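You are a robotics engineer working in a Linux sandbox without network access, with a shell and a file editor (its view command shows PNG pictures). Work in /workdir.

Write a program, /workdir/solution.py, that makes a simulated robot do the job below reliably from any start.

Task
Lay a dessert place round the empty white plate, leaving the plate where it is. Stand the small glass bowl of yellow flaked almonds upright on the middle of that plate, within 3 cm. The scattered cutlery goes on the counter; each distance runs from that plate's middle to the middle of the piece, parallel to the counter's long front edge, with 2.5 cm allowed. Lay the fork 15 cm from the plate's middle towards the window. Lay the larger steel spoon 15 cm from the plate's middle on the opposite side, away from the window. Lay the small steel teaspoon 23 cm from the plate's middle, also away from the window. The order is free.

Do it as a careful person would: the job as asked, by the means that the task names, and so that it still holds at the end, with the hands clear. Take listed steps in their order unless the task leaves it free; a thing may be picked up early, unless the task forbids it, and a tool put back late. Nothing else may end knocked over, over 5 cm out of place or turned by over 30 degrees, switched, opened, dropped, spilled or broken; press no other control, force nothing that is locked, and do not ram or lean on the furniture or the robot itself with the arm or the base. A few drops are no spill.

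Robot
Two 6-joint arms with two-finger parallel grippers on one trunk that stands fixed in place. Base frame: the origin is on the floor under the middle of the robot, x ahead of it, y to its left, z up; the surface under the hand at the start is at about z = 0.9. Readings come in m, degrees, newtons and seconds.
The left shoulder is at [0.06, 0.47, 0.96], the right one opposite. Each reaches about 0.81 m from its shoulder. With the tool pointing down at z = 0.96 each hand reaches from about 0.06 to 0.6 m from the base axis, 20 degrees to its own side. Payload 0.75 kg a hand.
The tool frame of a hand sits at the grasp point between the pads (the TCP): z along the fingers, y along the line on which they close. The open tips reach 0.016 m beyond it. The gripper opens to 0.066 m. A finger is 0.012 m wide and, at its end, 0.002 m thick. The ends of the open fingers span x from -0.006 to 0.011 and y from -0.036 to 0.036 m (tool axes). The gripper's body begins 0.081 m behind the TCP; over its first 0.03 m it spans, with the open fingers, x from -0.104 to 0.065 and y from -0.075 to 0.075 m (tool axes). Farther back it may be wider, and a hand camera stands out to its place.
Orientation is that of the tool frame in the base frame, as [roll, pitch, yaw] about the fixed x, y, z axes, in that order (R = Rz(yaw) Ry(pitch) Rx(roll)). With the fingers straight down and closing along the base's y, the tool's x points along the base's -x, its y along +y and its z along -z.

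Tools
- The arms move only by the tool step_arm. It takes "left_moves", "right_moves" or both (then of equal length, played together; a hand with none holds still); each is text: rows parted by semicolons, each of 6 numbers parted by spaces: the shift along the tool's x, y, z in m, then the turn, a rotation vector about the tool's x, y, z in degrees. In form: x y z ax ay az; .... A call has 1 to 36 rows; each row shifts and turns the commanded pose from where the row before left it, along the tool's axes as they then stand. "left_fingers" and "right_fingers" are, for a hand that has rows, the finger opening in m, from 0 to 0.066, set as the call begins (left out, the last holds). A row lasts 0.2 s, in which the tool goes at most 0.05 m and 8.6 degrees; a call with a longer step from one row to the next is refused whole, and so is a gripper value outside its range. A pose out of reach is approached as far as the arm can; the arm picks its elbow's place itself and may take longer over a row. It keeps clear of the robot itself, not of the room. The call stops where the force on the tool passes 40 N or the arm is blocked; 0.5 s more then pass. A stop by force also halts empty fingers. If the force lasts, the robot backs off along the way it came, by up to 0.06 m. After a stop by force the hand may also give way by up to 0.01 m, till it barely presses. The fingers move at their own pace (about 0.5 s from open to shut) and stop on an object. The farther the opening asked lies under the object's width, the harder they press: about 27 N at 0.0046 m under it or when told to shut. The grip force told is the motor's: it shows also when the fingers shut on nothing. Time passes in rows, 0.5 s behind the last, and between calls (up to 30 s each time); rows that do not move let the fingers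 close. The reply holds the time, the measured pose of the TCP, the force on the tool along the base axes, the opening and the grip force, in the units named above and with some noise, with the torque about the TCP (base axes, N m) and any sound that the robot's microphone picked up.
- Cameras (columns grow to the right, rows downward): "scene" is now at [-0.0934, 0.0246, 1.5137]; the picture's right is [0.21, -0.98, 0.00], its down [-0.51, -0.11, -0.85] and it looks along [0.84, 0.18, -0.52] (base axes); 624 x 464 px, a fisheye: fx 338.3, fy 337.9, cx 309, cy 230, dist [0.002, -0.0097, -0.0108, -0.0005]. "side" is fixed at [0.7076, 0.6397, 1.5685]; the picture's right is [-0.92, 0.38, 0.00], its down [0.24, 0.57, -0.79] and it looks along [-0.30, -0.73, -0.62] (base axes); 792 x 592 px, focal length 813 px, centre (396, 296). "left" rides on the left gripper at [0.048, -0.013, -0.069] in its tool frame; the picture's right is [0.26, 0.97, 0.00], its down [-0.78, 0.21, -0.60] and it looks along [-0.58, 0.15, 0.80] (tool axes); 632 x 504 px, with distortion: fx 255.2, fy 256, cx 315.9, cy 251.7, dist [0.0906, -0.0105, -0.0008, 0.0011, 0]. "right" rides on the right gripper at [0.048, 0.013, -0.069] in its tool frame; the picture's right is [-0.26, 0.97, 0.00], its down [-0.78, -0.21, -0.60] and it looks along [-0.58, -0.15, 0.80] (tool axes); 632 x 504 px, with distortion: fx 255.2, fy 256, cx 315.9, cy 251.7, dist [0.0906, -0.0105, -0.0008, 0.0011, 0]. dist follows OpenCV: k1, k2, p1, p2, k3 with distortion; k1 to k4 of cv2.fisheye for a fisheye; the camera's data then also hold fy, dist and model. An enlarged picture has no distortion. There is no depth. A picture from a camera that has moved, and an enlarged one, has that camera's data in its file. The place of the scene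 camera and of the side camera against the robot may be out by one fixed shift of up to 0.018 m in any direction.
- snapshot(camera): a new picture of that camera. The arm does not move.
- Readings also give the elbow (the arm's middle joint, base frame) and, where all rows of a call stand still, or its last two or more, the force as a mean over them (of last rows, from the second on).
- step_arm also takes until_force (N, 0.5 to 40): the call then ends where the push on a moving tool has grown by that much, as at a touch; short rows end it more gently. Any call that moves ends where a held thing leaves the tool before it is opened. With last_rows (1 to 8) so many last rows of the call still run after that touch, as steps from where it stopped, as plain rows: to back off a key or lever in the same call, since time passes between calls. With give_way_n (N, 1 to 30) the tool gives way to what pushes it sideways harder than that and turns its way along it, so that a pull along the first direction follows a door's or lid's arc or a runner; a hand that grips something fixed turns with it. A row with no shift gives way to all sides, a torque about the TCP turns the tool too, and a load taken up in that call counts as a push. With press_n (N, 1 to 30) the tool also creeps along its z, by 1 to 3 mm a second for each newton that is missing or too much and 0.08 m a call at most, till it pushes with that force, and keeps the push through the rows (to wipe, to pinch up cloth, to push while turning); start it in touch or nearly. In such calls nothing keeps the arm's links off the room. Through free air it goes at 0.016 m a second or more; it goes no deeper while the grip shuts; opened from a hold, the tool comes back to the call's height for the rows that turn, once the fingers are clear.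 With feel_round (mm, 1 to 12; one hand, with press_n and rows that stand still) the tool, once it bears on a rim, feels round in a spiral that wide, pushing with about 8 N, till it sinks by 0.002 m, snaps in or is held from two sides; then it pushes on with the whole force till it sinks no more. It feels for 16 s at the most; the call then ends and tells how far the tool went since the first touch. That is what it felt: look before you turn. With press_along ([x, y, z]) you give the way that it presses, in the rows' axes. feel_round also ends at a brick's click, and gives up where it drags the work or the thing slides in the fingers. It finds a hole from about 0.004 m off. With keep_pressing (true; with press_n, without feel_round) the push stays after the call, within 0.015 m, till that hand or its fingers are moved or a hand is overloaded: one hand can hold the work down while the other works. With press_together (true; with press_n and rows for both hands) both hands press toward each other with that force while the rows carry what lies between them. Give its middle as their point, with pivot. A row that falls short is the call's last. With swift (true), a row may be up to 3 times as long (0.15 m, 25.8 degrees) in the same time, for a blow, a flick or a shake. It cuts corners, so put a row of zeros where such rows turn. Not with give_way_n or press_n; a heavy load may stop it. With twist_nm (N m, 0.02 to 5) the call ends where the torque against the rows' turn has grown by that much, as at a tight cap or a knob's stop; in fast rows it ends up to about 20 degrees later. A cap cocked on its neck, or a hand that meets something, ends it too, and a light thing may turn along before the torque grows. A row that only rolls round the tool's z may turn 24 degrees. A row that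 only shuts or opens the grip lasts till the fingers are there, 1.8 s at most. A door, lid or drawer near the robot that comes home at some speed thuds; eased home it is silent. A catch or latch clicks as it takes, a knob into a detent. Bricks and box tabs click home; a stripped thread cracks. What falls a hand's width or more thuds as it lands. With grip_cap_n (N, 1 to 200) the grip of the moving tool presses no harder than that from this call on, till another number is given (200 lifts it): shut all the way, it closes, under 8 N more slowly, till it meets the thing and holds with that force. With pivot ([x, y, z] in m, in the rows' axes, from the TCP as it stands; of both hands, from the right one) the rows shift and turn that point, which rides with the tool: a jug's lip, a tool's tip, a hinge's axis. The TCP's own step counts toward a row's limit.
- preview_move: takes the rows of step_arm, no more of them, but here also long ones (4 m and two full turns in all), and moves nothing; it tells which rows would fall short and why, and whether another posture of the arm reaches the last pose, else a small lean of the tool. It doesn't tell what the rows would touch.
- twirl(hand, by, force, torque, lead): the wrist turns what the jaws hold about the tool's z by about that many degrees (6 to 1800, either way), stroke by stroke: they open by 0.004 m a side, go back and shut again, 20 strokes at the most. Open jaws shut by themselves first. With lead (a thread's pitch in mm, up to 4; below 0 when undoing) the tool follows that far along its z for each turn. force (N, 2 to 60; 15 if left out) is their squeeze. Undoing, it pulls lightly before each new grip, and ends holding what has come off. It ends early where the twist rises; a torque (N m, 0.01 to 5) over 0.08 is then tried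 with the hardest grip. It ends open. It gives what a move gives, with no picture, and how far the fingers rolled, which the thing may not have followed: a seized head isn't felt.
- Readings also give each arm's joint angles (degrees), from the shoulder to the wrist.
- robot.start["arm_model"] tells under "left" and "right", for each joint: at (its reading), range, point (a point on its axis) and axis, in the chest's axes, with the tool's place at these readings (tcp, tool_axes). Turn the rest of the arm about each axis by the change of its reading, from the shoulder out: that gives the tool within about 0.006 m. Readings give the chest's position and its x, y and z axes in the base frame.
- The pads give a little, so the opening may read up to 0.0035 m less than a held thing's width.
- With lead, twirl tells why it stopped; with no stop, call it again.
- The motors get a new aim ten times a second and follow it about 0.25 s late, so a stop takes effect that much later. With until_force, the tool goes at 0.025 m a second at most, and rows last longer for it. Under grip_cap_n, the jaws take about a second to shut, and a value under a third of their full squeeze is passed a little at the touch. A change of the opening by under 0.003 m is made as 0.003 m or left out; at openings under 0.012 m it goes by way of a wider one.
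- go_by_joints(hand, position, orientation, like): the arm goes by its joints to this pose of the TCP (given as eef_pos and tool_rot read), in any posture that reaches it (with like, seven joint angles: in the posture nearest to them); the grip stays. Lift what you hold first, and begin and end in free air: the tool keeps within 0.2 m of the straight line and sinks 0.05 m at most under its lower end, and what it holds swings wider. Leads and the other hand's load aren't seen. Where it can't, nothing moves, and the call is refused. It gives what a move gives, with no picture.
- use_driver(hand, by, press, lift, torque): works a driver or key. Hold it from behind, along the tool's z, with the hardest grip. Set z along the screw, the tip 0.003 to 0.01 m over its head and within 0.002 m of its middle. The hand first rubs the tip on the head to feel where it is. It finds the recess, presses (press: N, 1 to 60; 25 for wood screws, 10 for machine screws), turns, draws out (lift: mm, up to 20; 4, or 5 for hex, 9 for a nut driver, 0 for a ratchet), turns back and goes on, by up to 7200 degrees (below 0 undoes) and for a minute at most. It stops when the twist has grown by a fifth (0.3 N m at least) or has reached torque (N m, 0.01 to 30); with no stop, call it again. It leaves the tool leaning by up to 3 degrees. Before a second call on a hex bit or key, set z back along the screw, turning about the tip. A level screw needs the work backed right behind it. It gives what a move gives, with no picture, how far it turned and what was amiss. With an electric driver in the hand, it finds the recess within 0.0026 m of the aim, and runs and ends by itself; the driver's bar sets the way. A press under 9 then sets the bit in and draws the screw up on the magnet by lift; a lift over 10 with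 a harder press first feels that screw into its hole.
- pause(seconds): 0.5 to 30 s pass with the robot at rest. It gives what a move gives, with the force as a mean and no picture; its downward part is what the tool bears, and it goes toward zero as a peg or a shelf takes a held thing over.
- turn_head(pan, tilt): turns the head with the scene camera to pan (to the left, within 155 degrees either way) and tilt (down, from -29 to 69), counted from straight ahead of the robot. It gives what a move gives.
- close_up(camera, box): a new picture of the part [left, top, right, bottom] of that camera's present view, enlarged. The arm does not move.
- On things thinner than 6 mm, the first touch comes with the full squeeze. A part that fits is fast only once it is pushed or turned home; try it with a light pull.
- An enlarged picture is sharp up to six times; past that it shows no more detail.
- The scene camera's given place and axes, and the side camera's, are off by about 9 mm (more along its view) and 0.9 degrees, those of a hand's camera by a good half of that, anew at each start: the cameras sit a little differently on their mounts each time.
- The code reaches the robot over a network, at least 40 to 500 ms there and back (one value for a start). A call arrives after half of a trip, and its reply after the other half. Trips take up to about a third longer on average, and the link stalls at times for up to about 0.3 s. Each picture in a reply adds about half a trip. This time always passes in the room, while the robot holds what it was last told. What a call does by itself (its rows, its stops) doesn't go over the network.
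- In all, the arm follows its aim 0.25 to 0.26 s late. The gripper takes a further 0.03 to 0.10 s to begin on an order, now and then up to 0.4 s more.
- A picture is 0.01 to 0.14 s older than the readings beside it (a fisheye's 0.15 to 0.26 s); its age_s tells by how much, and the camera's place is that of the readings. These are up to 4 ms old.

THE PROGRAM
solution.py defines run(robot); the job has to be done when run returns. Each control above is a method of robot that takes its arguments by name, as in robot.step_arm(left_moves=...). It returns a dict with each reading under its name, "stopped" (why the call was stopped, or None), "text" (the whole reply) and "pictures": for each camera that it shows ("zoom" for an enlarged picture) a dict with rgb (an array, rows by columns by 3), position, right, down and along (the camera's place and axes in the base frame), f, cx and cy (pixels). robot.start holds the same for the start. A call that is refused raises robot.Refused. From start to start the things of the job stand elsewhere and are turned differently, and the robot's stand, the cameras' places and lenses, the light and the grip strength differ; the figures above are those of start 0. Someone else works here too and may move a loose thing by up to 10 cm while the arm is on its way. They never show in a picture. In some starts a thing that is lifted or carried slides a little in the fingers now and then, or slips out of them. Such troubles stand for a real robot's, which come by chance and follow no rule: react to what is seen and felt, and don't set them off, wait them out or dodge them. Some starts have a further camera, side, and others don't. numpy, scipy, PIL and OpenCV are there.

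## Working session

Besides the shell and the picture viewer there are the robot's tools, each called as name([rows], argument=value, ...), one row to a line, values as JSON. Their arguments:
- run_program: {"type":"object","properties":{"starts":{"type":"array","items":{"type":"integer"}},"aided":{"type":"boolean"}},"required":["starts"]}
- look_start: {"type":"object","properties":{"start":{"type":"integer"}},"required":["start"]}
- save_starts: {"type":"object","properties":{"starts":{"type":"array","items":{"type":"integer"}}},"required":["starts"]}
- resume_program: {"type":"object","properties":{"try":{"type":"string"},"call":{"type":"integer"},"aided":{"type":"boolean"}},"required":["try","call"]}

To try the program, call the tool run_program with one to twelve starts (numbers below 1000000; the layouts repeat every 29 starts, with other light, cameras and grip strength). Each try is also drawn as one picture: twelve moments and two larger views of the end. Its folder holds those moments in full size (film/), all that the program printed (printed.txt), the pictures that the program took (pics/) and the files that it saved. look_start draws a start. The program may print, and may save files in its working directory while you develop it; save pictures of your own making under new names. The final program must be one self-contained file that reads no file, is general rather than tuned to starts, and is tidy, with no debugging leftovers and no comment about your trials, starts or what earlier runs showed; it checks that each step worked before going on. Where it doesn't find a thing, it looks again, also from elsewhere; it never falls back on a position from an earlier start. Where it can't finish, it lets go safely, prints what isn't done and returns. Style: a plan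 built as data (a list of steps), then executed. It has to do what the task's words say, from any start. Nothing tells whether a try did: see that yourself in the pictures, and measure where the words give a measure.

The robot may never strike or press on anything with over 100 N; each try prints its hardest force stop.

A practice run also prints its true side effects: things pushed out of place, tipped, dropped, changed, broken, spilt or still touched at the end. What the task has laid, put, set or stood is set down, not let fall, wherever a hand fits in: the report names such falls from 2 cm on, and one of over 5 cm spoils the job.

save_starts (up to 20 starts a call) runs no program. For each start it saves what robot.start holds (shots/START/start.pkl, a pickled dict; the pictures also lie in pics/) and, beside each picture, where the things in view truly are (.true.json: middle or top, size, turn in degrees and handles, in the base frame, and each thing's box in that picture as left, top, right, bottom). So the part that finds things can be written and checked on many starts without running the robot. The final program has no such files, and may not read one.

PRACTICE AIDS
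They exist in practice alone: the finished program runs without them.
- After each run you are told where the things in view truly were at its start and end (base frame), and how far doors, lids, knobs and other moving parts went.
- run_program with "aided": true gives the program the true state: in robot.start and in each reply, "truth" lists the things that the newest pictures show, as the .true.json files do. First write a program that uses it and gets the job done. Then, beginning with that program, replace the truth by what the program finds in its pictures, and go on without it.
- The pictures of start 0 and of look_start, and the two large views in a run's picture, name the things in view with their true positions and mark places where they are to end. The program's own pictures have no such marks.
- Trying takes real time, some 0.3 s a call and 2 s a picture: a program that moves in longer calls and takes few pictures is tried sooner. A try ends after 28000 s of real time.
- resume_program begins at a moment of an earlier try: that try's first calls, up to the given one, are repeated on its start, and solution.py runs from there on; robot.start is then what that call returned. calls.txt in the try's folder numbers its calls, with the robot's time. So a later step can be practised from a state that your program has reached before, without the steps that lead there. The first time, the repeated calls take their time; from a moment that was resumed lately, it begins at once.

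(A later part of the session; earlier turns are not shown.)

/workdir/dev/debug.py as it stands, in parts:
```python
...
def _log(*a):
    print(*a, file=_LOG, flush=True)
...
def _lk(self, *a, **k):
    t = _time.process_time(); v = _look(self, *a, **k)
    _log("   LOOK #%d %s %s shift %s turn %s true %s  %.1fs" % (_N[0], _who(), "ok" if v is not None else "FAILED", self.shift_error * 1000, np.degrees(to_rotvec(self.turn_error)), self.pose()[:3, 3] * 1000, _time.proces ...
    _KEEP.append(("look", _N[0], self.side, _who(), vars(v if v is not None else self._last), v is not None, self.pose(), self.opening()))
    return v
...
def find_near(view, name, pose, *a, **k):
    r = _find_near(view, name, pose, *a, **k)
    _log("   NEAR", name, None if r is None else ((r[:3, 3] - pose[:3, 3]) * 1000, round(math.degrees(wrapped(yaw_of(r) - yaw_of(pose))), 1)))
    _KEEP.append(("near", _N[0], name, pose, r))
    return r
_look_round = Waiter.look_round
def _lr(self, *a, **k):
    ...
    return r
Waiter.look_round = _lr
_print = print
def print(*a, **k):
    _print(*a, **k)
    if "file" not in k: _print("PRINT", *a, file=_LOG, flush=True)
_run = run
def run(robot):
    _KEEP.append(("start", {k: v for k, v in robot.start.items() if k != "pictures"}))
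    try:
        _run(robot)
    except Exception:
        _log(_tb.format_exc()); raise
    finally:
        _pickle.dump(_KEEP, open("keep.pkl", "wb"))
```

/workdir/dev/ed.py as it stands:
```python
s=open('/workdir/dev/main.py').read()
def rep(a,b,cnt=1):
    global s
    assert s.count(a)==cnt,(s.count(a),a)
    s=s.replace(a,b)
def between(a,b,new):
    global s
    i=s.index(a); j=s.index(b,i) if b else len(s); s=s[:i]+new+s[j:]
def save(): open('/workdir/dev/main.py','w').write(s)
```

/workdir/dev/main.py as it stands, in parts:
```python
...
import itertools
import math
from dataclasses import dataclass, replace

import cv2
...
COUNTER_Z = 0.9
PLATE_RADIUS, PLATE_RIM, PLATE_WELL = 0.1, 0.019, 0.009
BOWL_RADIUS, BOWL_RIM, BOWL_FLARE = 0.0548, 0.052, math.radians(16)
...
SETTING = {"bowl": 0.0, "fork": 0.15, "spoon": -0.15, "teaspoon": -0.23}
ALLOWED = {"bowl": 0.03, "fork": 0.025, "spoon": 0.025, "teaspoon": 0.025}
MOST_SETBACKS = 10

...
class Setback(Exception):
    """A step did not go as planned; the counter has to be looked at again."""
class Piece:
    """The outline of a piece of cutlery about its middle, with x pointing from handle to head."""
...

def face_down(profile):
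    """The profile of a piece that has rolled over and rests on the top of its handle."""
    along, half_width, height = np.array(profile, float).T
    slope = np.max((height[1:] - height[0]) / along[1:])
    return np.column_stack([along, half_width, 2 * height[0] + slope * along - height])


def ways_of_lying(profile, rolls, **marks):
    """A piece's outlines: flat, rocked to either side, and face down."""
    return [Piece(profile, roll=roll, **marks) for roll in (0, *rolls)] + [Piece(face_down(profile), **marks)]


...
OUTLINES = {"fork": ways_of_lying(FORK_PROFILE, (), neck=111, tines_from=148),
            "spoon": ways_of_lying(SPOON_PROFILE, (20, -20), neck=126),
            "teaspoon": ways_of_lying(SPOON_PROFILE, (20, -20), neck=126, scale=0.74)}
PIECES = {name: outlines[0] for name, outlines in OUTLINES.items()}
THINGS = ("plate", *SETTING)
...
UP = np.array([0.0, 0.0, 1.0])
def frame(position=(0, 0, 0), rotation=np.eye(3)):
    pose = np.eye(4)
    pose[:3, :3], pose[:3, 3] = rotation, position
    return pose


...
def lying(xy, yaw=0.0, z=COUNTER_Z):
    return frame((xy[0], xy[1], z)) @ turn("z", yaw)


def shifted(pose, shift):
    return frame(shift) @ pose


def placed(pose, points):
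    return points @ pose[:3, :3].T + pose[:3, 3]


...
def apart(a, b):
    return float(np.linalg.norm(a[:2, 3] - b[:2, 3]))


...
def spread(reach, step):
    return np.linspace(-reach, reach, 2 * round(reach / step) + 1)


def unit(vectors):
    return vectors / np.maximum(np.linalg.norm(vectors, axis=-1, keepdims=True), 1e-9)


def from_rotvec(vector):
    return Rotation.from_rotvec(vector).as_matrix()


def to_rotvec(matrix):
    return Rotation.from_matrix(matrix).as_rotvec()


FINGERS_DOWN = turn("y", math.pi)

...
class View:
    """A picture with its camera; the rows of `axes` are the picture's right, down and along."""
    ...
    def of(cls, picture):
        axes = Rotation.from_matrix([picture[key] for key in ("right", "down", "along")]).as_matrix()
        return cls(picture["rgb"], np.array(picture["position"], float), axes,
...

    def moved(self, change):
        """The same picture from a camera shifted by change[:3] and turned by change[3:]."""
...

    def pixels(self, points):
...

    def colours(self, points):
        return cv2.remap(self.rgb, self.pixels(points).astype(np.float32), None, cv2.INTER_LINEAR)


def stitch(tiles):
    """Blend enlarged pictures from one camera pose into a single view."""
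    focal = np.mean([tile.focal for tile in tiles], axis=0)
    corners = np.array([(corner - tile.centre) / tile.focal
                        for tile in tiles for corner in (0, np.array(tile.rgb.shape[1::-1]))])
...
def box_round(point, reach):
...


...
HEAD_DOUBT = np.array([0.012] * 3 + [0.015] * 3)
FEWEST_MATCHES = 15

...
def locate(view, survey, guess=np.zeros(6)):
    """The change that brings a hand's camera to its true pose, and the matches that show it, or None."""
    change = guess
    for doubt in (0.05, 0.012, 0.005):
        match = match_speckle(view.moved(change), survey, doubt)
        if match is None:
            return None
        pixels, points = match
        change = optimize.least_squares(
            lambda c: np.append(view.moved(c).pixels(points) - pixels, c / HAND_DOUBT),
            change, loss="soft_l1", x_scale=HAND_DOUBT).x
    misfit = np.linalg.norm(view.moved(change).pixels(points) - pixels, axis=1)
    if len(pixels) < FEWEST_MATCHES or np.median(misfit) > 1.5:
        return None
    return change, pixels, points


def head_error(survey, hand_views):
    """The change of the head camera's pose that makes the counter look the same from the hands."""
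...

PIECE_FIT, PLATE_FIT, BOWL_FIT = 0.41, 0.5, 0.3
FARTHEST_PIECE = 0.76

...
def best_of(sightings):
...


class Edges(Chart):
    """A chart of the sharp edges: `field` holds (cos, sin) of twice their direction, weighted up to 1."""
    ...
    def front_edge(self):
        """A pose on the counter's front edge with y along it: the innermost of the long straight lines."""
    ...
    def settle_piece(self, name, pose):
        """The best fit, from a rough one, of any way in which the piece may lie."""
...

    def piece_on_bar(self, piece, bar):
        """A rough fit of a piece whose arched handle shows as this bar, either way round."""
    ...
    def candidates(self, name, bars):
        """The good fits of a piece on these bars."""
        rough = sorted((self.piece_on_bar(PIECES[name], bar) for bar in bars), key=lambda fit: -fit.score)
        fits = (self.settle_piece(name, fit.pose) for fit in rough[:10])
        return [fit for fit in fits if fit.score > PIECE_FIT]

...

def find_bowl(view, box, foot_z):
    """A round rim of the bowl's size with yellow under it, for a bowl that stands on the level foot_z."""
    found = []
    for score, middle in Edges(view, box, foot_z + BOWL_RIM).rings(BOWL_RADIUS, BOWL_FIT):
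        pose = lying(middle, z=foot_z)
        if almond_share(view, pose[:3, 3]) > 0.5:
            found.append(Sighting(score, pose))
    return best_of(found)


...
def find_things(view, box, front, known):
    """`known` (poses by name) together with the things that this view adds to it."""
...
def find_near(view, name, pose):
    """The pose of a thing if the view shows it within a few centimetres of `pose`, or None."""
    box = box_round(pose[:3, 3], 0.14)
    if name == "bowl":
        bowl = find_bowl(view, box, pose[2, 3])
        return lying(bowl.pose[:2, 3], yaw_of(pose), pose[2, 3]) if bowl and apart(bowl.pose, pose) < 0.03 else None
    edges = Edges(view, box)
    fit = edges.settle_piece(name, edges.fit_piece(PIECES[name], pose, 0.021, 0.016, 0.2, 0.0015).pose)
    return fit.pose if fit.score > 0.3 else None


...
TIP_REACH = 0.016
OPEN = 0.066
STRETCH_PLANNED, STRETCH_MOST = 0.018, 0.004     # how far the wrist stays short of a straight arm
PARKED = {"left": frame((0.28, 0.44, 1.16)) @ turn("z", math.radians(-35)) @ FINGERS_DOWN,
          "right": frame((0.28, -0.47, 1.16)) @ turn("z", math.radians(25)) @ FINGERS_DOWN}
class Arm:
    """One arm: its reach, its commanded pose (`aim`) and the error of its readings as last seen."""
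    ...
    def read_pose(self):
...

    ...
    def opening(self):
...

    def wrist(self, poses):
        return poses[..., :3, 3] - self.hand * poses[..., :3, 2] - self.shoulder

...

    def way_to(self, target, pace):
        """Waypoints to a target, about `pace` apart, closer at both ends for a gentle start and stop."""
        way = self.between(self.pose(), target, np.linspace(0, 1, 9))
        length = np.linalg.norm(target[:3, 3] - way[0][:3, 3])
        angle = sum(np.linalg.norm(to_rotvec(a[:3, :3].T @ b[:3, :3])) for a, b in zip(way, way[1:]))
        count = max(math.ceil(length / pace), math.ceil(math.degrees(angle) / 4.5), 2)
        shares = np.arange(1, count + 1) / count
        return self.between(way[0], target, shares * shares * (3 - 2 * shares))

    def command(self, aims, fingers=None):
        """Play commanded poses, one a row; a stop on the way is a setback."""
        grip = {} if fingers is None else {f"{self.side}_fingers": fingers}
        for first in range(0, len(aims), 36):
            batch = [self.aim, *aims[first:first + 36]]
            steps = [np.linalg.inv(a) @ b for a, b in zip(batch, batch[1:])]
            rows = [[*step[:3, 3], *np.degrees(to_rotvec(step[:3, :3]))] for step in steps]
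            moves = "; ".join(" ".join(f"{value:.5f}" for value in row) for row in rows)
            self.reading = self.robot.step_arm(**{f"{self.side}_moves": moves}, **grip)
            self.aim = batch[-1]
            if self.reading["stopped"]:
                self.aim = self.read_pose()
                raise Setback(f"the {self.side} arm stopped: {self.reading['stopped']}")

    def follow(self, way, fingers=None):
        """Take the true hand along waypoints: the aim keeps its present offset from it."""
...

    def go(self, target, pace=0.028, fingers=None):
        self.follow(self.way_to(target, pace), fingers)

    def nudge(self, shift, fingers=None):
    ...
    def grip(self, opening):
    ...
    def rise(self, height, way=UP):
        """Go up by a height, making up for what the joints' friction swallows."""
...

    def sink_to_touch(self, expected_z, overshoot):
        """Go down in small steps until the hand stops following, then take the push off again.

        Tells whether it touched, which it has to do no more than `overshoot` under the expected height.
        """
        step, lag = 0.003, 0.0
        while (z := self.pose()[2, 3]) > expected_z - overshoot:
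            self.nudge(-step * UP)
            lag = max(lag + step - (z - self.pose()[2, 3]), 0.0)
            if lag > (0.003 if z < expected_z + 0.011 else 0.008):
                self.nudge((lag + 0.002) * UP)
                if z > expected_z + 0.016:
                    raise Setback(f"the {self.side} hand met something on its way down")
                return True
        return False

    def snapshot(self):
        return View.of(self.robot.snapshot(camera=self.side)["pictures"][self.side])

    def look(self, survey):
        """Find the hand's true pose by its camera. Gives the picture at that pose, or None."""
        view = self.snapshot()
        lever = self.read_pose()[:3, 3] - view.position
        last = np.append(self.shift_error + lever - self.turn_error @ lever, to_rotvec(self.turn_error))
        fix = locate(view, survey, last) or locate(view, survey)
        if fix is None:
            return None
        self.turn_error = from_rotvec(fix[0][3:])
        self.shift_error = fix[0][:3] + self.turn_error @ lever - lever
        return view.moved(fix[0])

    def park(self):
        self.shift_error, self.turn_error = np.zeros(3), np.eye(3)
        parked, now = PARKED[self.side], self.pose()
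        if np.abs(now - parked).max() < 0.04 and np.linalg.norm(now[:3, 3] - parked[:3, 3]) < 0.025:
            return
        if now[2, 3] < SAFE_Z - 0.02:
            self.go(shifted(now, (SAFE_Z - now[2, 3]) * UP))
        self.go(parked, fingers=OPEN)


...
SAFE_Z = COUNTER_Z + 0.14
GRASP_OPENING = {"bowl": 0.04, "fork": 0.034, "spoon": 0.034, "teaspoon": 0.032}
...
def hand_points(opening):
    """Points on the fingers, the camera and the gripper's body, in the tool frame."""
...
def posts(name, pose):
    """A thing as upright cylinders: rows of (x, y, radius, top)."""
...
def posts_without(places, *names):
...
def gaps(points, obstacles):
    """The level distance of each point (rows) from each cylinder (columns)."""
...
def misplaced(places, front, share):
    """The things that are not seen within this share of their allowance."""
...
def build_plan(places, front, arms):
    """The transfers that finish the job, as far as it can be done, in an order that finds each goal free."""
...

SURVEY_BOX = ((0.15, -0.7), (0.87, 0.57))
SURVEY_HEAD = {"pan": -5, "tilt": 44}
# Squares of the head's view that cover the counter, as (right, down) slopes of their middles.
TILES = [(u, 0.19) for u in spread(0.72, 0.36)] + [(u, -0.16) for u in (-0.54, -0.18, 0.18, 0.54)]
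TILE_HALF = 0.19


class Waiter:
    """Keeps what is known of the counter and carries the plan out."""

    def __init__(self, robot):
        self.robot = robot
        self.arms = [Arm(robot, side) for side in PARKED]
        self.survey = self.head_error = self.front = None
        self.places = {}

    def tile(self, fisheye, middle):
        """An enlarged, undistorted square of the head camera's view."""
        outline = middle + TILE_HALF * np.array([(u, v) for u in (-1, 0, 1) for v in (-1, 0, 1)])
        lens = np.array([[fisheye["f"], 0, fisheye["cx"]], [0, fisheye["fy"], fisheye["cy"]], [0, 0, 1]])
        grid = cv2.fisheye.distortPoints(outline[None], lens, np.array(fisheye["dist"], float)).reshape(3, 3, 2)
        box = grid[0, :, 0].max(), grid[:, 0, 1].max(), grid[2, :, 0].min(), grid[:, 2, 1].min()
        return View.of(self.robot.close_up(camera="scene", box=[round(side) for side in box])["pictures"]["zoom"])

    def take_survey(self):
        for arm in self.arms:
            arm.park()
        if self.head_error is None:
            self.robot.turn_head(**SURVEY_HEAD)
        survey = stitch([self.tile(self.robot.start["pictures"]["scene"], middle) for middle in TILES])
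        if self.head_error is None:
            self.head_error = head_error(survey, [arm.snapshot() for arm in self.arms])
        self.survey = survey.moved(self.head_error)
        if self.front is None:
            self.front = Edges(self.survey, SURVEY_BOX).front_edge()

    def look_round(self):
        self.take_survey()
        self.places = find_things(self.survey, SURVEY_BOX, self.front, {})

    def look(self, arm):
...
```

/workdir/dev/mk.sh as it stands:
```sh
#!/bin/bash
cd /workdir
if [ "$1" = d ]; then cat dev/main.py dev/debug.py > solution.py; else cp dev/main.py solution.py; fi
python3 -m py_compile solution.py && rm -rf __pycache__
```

```bash
cd /workdir/dev; python3 - <<'EOF'
from ed import *
rep('PIECE_FIT, PLATE_FIT, BOWL_FIT = 0.41, 0.5, 0.3\n','PIECE_FIT, PLATE_FIT, BOWL_FIT = 0.44, 0.5, 0.3\nCLOSE_PIECE_FIT, CLOSE_RING_FIT = 0.3, 0.2      # enough for a thing that is seen where it is expected\n')
rep('FEWEST_MATCHES = 15','FEWEST_MATCHES = 22')
rep('np.median(misfit) > 1.5','np.median(misfit) > 1.2')
rep('''    def colours(self, points):
        return cv2.remap(self.rgb, self.pixels(points).astype(np.float32), None, cv2.INTER_LINEAR)
''','''    def colours(self, points):
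        return cv2.remap(self.rgb, self.pixels(points).astype(np.float32), None, cv2.INTER_LINEAR)

    def without(self, points):
        """The picture with the body that these points span blacked out."""
        outline = cv2.convexHull(self.pixels(points).round().astype(np.int32))
        return replace(self, rgb=cv2.fillConvexPoly(self.rgb.copy(), outline, 0))
''')
rep('''        rough = sorted((self.piece_on_bar(PIECES[name], bar) for bar in bars), key=lambda fit: -fit.score)
        fits = (self.settle_piece(name, fit.pose) for fit in rough[:10])
''','''        face_up, *_, face_down = OUTLINES[name]
        rough = (best_of(self.piece_on_bar(piece, bar) for piece in (face_up, face_down)) for bar in bars)
        fits = (self.settle_piece(name, fit.pose) for fit in sorted(rough, key=lambda fit: -fit.score)[:10])
''')
rep('def face_down(profile)','def turned_over(profile)')
rep('Piece(face_down(profile)','Piece(turned_over(profile)')
rep('def find_bowl(view, box, foot_z):','def find_bowl(view, box, foot_z, least=BOWL_FIT):')
rep('rings(BOWL_RADIUS, BOWL_FIT)','rings(BOWL_RADIUS, least)')
rep('find_bowl(view, box, pose[2, 3])','find_bowl(view, box, pose[2, 3], CLOSE_RING_FIT)')
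rep('fit.score > 0.3 else None','fit.score > CLOSE_PIECE_FIT else None')
rep('''FINGERS_DOWN = turn''','''def circle(radius, z):
    angles = np.radians(np.arange(0, 360, 15))
    return np.column_stack([radius * np.cos(angles), radius * np.sin(angles), z + 0 * angles])


BOWL_BODY = np.vstack([circle(BOWL_RADIUS, BOWL_RIM), circle(0.047, 0.025), circle(0.028, 0.0)])
FINGERS_DOWN = turn''')
# ---- arm
rep('''    def wrist(self, poses):''','''    def holds_something(self):
        return 0.0004 < self.opening() < 0.016

    def wrist(self, poses):''')
between('    def way_to(','    def command(','''    def way(self, start, end, pace):
        """Waypoints about `pace` apart, closer at both ends for a gentle start and stop."""
        way = self.between(start, end, np.linspace(0, 1, 9))
        angle = sum(np.linalg.norm(to_rotvec(a[:3, :3].T @ b[:3, :3])) for a, b in zip(way, way[1:]))
        count = max(math.ceil(np.linalg.norm(end[:3, 3] - start[:3, 3]) / pace), math.ceil(math.degrees(angle) / 4.5), 2)
        shares = np.arange(1, count + 1) / count
        return self.between(start, end, shares * shares * (3 - 2 * shares))

''')
rep('''            self.reading = self.robot.step_arm(**{f"{self.side}_moves": moves}, **grip)
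''','''            try:
                self.reading = self.robot.step_arm(**{f"{self.side}_moves": moves}, **grip)
            except self.robot.Refused as refusal:
                raise Setback(f"a move of the {self.side} arm was refused: {refusal}") from refusal
''')
rep('''        self.follow(self.way_to(target, pace), fingers)
''','''        self.follow(self.way(self.pose(), target, pace), fingers)

    def settle(self, target, tolerance):
        """Go to a nearby target, and again while the joints' friction leaves the hand short of it."""
        for _ in range(4):
            if np.linalg.norm(self.pose()[:3, 3] - target[:3, 3]) > tolerance:
                self.go(target, 0.008)
''')
between('    def sink_to_touch(','    def snapshot(','''    def sink_to_touch(self, lowest):
        """Go down in small steps till the hand stalls against a force, then ease off; no farther than `lowest`.

        Gives the height at which it touched, or None.
        """
        step, drag = 0.003, 0.0
        for _ in range(30):
            before = self.pose()[2, 3]
            if before < lowest:
                break
            self.nudge(-step * UP)
            sunk, force = before - self.pose()[2, 3], self.reading[f"{self.side}_ft_force"][2]
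            if sunk > 0.8 * step:
                drag = force
            elif sunk < 0.45 * step and force > max(TOUCH_FORCE, drag + 3):
                self.nudge(0.005 * UP)
                return self.pose()[2, 3]
        return None

''')
between('    def look(self, survey):','    def park(','''    def look(self, survey, bowl=None):
        """The hand's picture at its true pose, which the counter shows wherever no glass bends the view."""
        view = self.snapshot()
        lever = self.read_pose()[:3, 3] - view.position
        change = np.append(self.shift_error + lever - self.turn_error @ lever, to_rotvec(self.turn_error))
        clear = view if bowl is None else replace(view, rgb=view.moved(change).without(placed(bowl, BOWL_BODY)).rgb)
        if fix := locate(clear, survey, change) or locate(clear, survey):
            change = fix[0]
            self.turn_error = from_rotvec(change[3:])
            self.shift_error = change[:3] + self.turn_error @ lever - lever
        return view.moved(change)

''')
rep('OPEN = 0.066\n','OPEN = 0.066\nTOUCH_FORCE = 11.5\n')
# ---- executor
between('SURVEY_BOX = ','def run(','''SURVEY_BOX = ((0.15, -0.7), (0.87, 0.57))
HEAD_POSES = [{"pan": -5, "tilt": 44}, {"pan": 5, "tilt": 48}, {"pan": -15, "tilt": 40}]
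# Squares of the head's view that cover the counter, as (right, down) slopes of their middles.
TILES = [(u, 0.19) for u in spread(0.72, 0.36)] + [(u, -0.16) for u in (-0.54, -0.18, 0.18, 0.54)]
TILE_HALF = 0.19
# Places from which the hands search the counter for what the head does not find.
LOOKOUTS = {"left": [(0.24, 0.3), (0.44, 0.3), (0.44, 0.06), (0.24, 0.06)],
            "right": [(0.24, -0.44), (0.48, -0.44), (0.48, -0.19), (0.24, -0.19)]}
LOOKOUT_Z = COUNTER_Z + 0.17
CARRY_HEIGHT, CARRY_CLEARANCE = 0.026, 0.015


def lifts_along(way, name, hold, obstacles):
    """How much each waypoint has to be raised for the hand and the thing in it to pass over the obstacles."""
    own = posts(name, np.eye(4))
    points = np.vstack([placed(np.linalg.inv(hold), own[:, :3] * [1, 1, 0]), *hand_points(0.01)])
    widths = np.pad(own[:, 2:3], ((0, len(points) - len(own)), (0, 0)))
    lifts = []
    for pose in way:
        at = placed(pose, points)
        near = gaps(at, obstacles) < widths + 0.02
        lifts.append(np.max(near * (obstacles[:, 3] + CARRY_CLEARANCE - at[:, 2:]), initial=0))
    return ndimage.uniform_filter1d(ndimage.maximum_filter1d(lifts, 7), 3)


class Waiter:
    """Keeps what is known of the counter and carries the plan out."""

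    def __init__(self, robot):
        self.robot = robot
        self.arms = [Arm(robot, side) for side in PARKED]
        self.survey = self.head_error = self.front = None
        self.places = {}

    def tile(self, middle):
        """An enlarged, undistorted square of the head camera's view."""
        fisheye = self.robot.start["pictures"]["scene"]
        outline = middle + TILE_HALF * np.array([(u, v) for u in (-1, 0, 1) for v in (-1, 0, 1)])
        lens = np.array([[fisheye["f"], 0, fisheye["cx"]], [0, fisheye["fy"], fisheye["cy"]], [0, 0, 1]])
        grid = cv2.fisheye.distortPoints(outline[None], lens, np.array(fisheye["dist"], float)).reshape(3, 3, 2)
        box = grid[0, :, 0].max(), grid[:, 0, 1].max(), grid[2, :, 0].min(), grid[:, 2, 1].min()
        return View.of(self.robot.close_up(camera="scene", box=[round(side) for side in box])["pictures"]["zoom"])

    def photograph(self):
        for arm in self.arms:
            arm.park()
        return stitch([self.tile(middle) for middle in TILES])

    def find_counter(self):
        """Take the first survey, set the head camera's pose right and find the counter's front edge."""
        for head in HEAD_POSES:
            self.robot.turn_head(**head)
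            survey = self.photograph()
            self.head_error = head_error(survey, [arm.snapshot() for arm in self.arms])
            self.survey = survey.moved(self.head_error)
            self.front = Edges(self.survey, SURVEY_BOX).front_edge()
            if self.front is not None:
                return self.find_places()
        raise Setback("the counter's front edge is not to be seen")

    def survey_again(self):
        self.survey = self.photograph().moved(self.head_error)
        self.find_places()

    def find_places(self):
        """Find the things in the survey; the hands look from close by for any that it does not show."""
        self.places = find_things(self.survey, SURVEY_BOX, self.front, {})
        for arm in self.arms:
            for spot in LOOKOUTS[arm.side]:
                if len(self.places) < len(THINGS):
                    arm.go(lying(spot, z=LOOKOUT_Z) @ FINGERS_DOWN)
                    box = box_round(np.add(spot, (0.08, 0)), 0.28)
                    self.places = find_things(arm.look(self.survey), box, self.front, self.places)
            arm.park()

    def plate_shift(self):
        """How far the plate has moved since the survey, if the head sees enough of its rim."""
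        middle = self.places["plate"][:3, 3]
        view = self.tile((self.survey.pixels(middle) - self.survey.centre) / self.survey.focal).moved(self.head_error)
        rings = Edges(view, box_round(middle, 0.24), COUNTER_Z + PLATE_RIM).rings(PLATE_RADIUS, 0.3)
        return (rings[0][1] - middle) * [1, 1, 0] if rings else np.zeros(3)

    def close_in(self, step):
        """Bring the open fingers over the thing, watching it with the hand's camera. Gives its pose."""
        arm, name, source = step.arm, step.thing, step.source
        tool = source @ step.grasp
        way_in = unit(UP - tool[:3, 2])
        hover = shifted(tool, 0.09 * way_in)
        arm.go(shifted(hover, max(SAFE_Z - hover[2, 3], 0.03) * UP), fingers=OPEN)
        arm.look(self.survey, self.places.get("bowl"))
        for distance in (0.09, 0.06, 0.035) if name == "bowl" else (0.09, 0.06):
            arm.go(shifted(source @ step.grasp, distance * way_in), 0.015, GRASP_OPENING[name] if distance < 0.05 else None)
            source = find_near(arm.look(self.survey, self.places.get("bowl")), name, source)
            if source is None:
                raise Setback(f"the {name} is not where it was")
        return source

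    def take(self, step):
        """Grip the thing. Gives the tool's pose at the grip, and its error from the planned hold."""
        arm, name = step.arm, step.thing
        tool = self.close_in(step) @ step.grasp
        if name == "bowl":
            arm.go(shifted(tool, -0.014 * tool[:3, 2]), 0.008)
            arm.settle(tool, 0.004)
        else:
            arm.go(shifted(tool, 0.035 * UP), 0.01, GRASP_OPENING[name])
            arm.look(self.survey, self.places.get("bowl"))
            arm.settle(shifted(tool, 0.014 * UP), 0.006)
            touch = arm.sink_to_touch(tool[2, 3] - 0.018)
            if touch is None or touch > tool[2, 3] + 0.018:
                raise Setback(f"the {arm.side} hand does not feel the counter beside the {name}")
        arm.grip(0.0)
        if not arm.holds_something():
            raise Setback(f"the fingers missed the {name}")
        # The pinch draws the thing sideways to the fingers, so only the rest of the error remains.
        error = tool[:3, :3].T @ (arm.pose()[:3, 3] - tool[:3, 3]) * [1, 0, 1]
        return arm.pose(), frame(error)

    def carry(self, step, hold, tool):
        """Carry the thing low to above `tool`, round tall things, in short calls that keep the height."""
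        arm, obstacles = step.arm, posts_without(self.places, step.thing)
        start, end = arm.pose(), shifted(tool, CARRY_HEIGHT * UP)
        ways = [arm.way(start, end, 0.012)]
        for detour in (0.12, 0.2):
            corner = shifted(end, -detour * self.front[:3, 0])
            ways.append(arm.way(start, corner, 0.012) + arm.way(corner, end, 0.012))
        way, lifts = min(((way, lifts_along(way, step.thing, hold, obstacles)) for way in ways),
                         key=lambda route: route[1].max() + 0.0005 * len(route[0]))
        way = [shifted(pose, lift * UP) for pose, lift in zip(way, lifts)]
        arm.rise(lifts[0])
        for first in range(0, len(way), 2):
            arm.follow(way[first:first + 2])
            if not arm.holds_something():
                raise Setback(f"the {step.thing} slipped from the fingers")

    def put(self, step, hold, tool):
        """Lower the thing until it rests."""
        arm = step.arm
        arm.look(self.survey, arm.pose() @ np.linalg.inv(hold) if step.thing == "bowl" else self.places.get("bowl"))
        arm.settle(shifted(tool, 0.02 * UP), 0.005)
        arm.go(shifted(tool, 0.011 * UP), 0.008)
        arm.sink_to_touch(tool[2, 3] - 0.005)

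    def let_go(self, step):
        step.arm.grip(GRASP_OPENING[step.thing])
        step.arm.rise(0.045, unit(UP - step.arm.pose()[:3, 2]))

    def put_back(self, step, hold, taken_at):
        """Return a thing that is still in the fingers to where it was taken, or at least lower it."""
        if step.arm.holds_something():
            with suppress(Setback):
                self.carry(step, hold, taken_at)
        if step.arm.holds_something():
            step.arm.sink_to_touch(taken_at[2, 3] - 0.015)

    def transfer(self, step):
        arm = step.arm
        try:
            taken_at, error = self.take(step)
            hold = step.release @ error
            try:
                arm.rise(CARRY_HEIGHT)
                self.carry(step, hold, step.goal @ hold)
                goal = shifted(step.goal, self.plate_shift()) if step.goal[2, 3] > COUNTER_Z else step.goal
                if apart(goal, step.goal) > 0.02:
                    raise Setback("the plate has moved")
                self.put(step, hold, goal @ hold)
            except Setback:
                self.put_back(step, hold, taken_at)
                raise
        finally:
            self.let_go(step)

    def execute(self, plan):
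        """Carry the steps out, each checked by a new survey."""
        for step in plan:
            print(f"{step.thing}: {step.arm.side} hand, to x {step.goal[0, 3]:.3f}, y {step.goal[1, 3]:.3f}")
            expected = {**self.places, step.thing: step.goal}
            self.transfer(step)
            self.survey_again()
            if any(name not in self.places or apart(self.places[name], pose) > 0.012 for name, pose in expected.items()):
                return

    def lay_place(self):
        """Plan and work, and plan anew whenever the counter is not as the plan expects."""
        look = self.find_counter
        for _ in range(MOST_PLANS):
            try:
                if look:
                    look()
                look = None
                plan = build_plan(self.places, self.front, self.arms) if "plate" in self.places else []
                if not plan:
                    return
                self.execute(plan)
            except Setback as setback:
                print(f"setback: {setback}")
                look = self.find_counter if self.front is None else self.survey_again
        if look:
            with suppress(Setback):
                look()


''')
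between('def run(',None,'''def run(robot):
    waiter = Waiter(robot)
    waiter.lay_place()
    undone = misplaced(waiter.places, waiter.front, 1.0) if "plate" in waiter.places else list(SETTING)
    print(f"not done, as not seen in place: {', '.join(undone)}" if undone else "done: the place is laid")
''')
rep('MOST_SETBACKS = 10','MOST_PLANS = 12')
rep('import math\n','import math\nfrom contextlib import suppress\n')
save()
s=open('debug.py').read()
s=s.replace('''_look_round = Waiter.look_round''','''_look_round = Waiter.find_places''').replace('Waiter.look_round = _lr','''Waiter.find_places = _lr
_ps = Waiter.plate_shift
def _ps2(self):
    r = _ps(self); _log("   PLATESHIFT", r * 1000); return r
Waiter.plate_shift = _ps2
_locate = locate
_FIX = [None]
def locate(*a, **k):
    r = _locate(*a, **k); _FIX[0] = None if r is None else len(r[1]); return r''')
s=s.replace('''"ok" if v is not None else "FAILED"''','''"n%d" % _FIX[0] if _FIX[0] else "FAILED"''')
open('debug.py','w').write(s)
EOF
./mk.sh d; python3 t11.py | cut -c1-210
```

```text
0 bowl/r c0.7 tilt24/24 sl27/160 | bowl/l c0.3 tilt21/21 sl43/55 | fork/l c0.0 tilt0/0 sl234/64 | spoo/r c0.6 tilt25/26 sl159/46 | teas/r c0.3 tilt10/10 sl273/40 0.3s
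1 fork/l c0.0 tilt0/0 sl205/61 | bowl/r c0.7 tilt24/24 sl27/70 | bowl/l c0.1 tilt16/16 sl70/43 | spoo/r c0.8 tilt25/26 sl259/35 | teas/r c0.3 tilt18/18 sl123/51 0.4s
2 fork/l c0.2 tilt10/10 sl184/39 | bowl/r c1.4 tilt39/39 sl34/131 | bowl/l c0.5 tilt24/24 sl51/37 | spoo/r c1.0 tilt31/32 sl276/39 | teas/r c0.5 tilt18/18 sl148/35 0.8s
3 bowl/r c2.0 tilt39/39 sl20/160 | bowl/l c0.1 tilt16/16 sl46/63 | fork/l c0.1 tilt0/0 sl237/103 | spoo/l c0.8 tilt10/12 sl48/35 | teas/r c3.0 tilt36/41 sl151/28 1.0s
4 bowl/r c0.4 tilt21/21 sl37/47 | bowl/l c0.1 tilt16/16 sl46/44 | fork/l c0.1 tilt0/0 sl165/39 | spoo/r c2.9 tilt36/38 sl221/27 | teas/r c1.1 tilt31/32 sl316/41 0.6s
5 bowl/r c2.3 tilt42/42 sl45/23 | fork/l c0.0 tilt0/0 sl168/105 | spoo/r c0.5 tilt18/19 sl113/38 | teas/r c0.2 tilt10/10 sl193/53 0.1s
6 bowl/r c1.8 tilt39/39 sl69/23 | fork/l c0.1 tilt10/10 sl256/53 | spoo/r c0.4 tilt25/25 sl224/44 | teas/r c0.2 tilt10/10 sl94/45 0.1s
7 bowl/r c1.2 tilt31/31 sl53/25 | fork/l c0.1 tilt10/10 sl63/66 | spoo/r c0.3 tilt18/18 sl187/47 | teas/r c0.1 tilt0/0 sl186/37 0.1s
8 bowl/r c0.7 tilt24/24 sl28/70 | bowl/l c0.2 tilt16/16 sl49/39 | fork/l c0.1 tilt0/0 sl218/37 | spoo/r c0.9 tilt25/26 sl263/32 | teas/r c0.4 tilt18/18 sl101/46 0.4s
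9 bowl/r c2.4 tilt42/42 sl70/22 | fork/l c0.1 tilt10/10 sl110/62 | spoo/r c0.6 tilt25/25 sl286/33 | teas/r c0.2 tilt10/10 sl182/36 0.1s
10 bowl/r c1.3 tilt39/39 sl49/40 | fork/l c0.0 tilt0/0 sl199/64 | spoo/r c0.3 tilt18/18 sl242/46 | teas/r c0.1 tilt0/0 sl74/42 0.1s
11 bowl/r c0.8 tilt31/31 sl43/56 | fork/l c0.2 tilt10/10 sl244/41 | spoo/r c0.0 tilt0/0 sl89/58 | teas/r c0.1 tilt0/0 sl256/92 0.1s
12 bowl/r c1.2 tilt31/31 sl24/142 | bowl/l c0.0 tilt16/16 sl47/66 | fork/l c0.0 tilt0/0 sl218/116 | spoo/l c0.8 tilt10/12 sl43/37 | teas/r c2.0 tilt36/38 sl212/32 1.7s
13 bowl/r c1.6 tilt39/39 sl60/27 | fork/l c0.0 tilt0/0 sl182/93 | spoo/r c0.4 tilt18/18 sl210/35 | teas/r c0.1 tilt0/0 sl188/37 0.1s
14 bowl/r c2.5 tilt42/42 sl70/19 | fork/l c0.0 tilt0/0 sl150/66 | spoo/r c0.7 tilt25/26 sl200/49 | teas/r c0.1 tilt10/10 sl190/42 0.1s
15 bowl/r c0.7 tilt24/24 sl27/180 | bowl/l c2.3 tilt42/42 sl23/131 | fork/l c0.0 tilt0/0 sl189/67 | spoo/r c1.1 tilt31/32 sl224/32 | teas/r c0.5 tilt18/18 sl241/37 0.4s
16 bowl/r c2.3 tilt42/42 sl45/24 | fork/l c0.1 tilt0/0 sl235/81 | spoo/r c0.5 tilt18/19 sl145/37 | teas/r c0.2 tilt10/10 sl279/50 0.1s
17 bowl/r c2.4 tilt42/42 sl70/21 | bowl/l c0.4 tilt24/24 sl259/39 | fork/l c0.1 tilt10/10 sl87/42 | spoo/r c0.9 tilt31/32 sl306/40 | teas/r c0.4 tilt18/18 sl298/36 0.2s
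18 bowl/r c1.4 tilt39/39 sl69/34 | fork/l c0.1 tilt0/0 sl217/39 | spoo/r c0.3 tilt18/18 sl278/37 | teas/r c0.1 tilt10/10 sl172/59 0.1s
19 bowl/r c1.6 tilt39/39 sl60/28 | bowl/l c0.3 tilt21/21 sl178/40 | fork/l c0.1 tilt10/10 sl114/56 | spoo/r c0.8 tilt25/26 sl316/36 | teas/r c0.3 tilt18/18 sl182/48 0.3s
20 bowl/r c0.5 tilt24/24 sl44/37 | fork/l c0.7 tilt25/26 sl284/37 | spoo/r c0.1 tilt10/10 sl232/42 | teas/r c0.1 tilt0/0 sl105/39 0.1s
21 bowl/r c1.5 tilt39/39 sl42/33 | fork/l c0.0 tilt0/0 sl186/46 | spoo/r c0.4 tilt18/18 sl234/37 | teas/r c0.2 tilt10/10 sl168/60 0.1s
22 bowl/r c0.8 tilt31/31 sl43/48 | fork/l c0.3 tilt18/18 sl196/51 | spoo/r c0.0 tilt0/0 sl216/47 | teas/r c0.1 tilt0/0 sl160/79 0.1s
23 bowl/r c2.1 tilt42/42 sl64/28 | fork/l c0.0 tilt0/0 sl220/63 | spoo/r c0.5 tilt18/19 sl243/39 | teas/r c0.2 tilt10/10 sl294/49 0.1s
24 bowl/r c0.4 tilt24/24 sl43/43 | fork/l c0.7 tilt25/26 sl208/47 | spoo/r c0.1 tilt10/10 sl244/56 | teas/r c0.0 tilt0/0 sl279/54 0.1s
25 bowl/r c2.3 tilt42/42 sl72/23 | bowl/l c0.3 tilt21/21 sl141/42 | fork/l c0.1 tilt10/10 sl218/56 | spoo/r c0.9 tilt31/32 sl274/41 | teas/r c0.4 tilt18/18 sl206/39 0.2s
26 bowl/r c0.3 tilt20/20 sl39/42 | fork/l c0.6 tilt25/25 sl153/33 | spoo/r c0.1 tilt0/0 sl224/46 | teas/r c0.1 tilt0/0 sl136/73 0.1s
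27 bowl/r c1.5 tilt39/39 sl42/33 | fork/l c0.0 tilt0/0 sl212/54 | spoo/r c0.4 tilt18/18 sl267/38 | teas/r c0.2 tilt10/10 sl77/62 0.1s
28 bowl/r c0.4 tilt21/21 sl37/61 | bowl/l c0.1 tilt16/16 sl54/41 | fork/l c0.0 tilt0/0 sl204/53 | spoo/r c1.0 tilt31/32 sl195/35 | teas/r c0.5 tilt18/18 sl289/37 0.3s
```

```bash
cd /workdir; ls; ls dev; wc -l dev/main.py
```

```text
dev
pics
runs
shots
solution.py
start0
base.py
core0.py
data.py
debug.py
det.py
ed.py
kin.py
lay.py
main.py
mk.sh
mont.py
prep.py
runview.py
short.sh
surveys.pkl
sv.py
t1.py
t10.py
t11.py
t12.py
t13.py
t14.py
t15.py
t16.py
t17.py
t18.py
t19.py
t2.py
t20.py
t21.py
t22.py
t3.py
t4.py
t5.py
t6.py
t7.py
t8.py
t9.py
v.png
v2.png
vis.py
1104 dev/main.py
```

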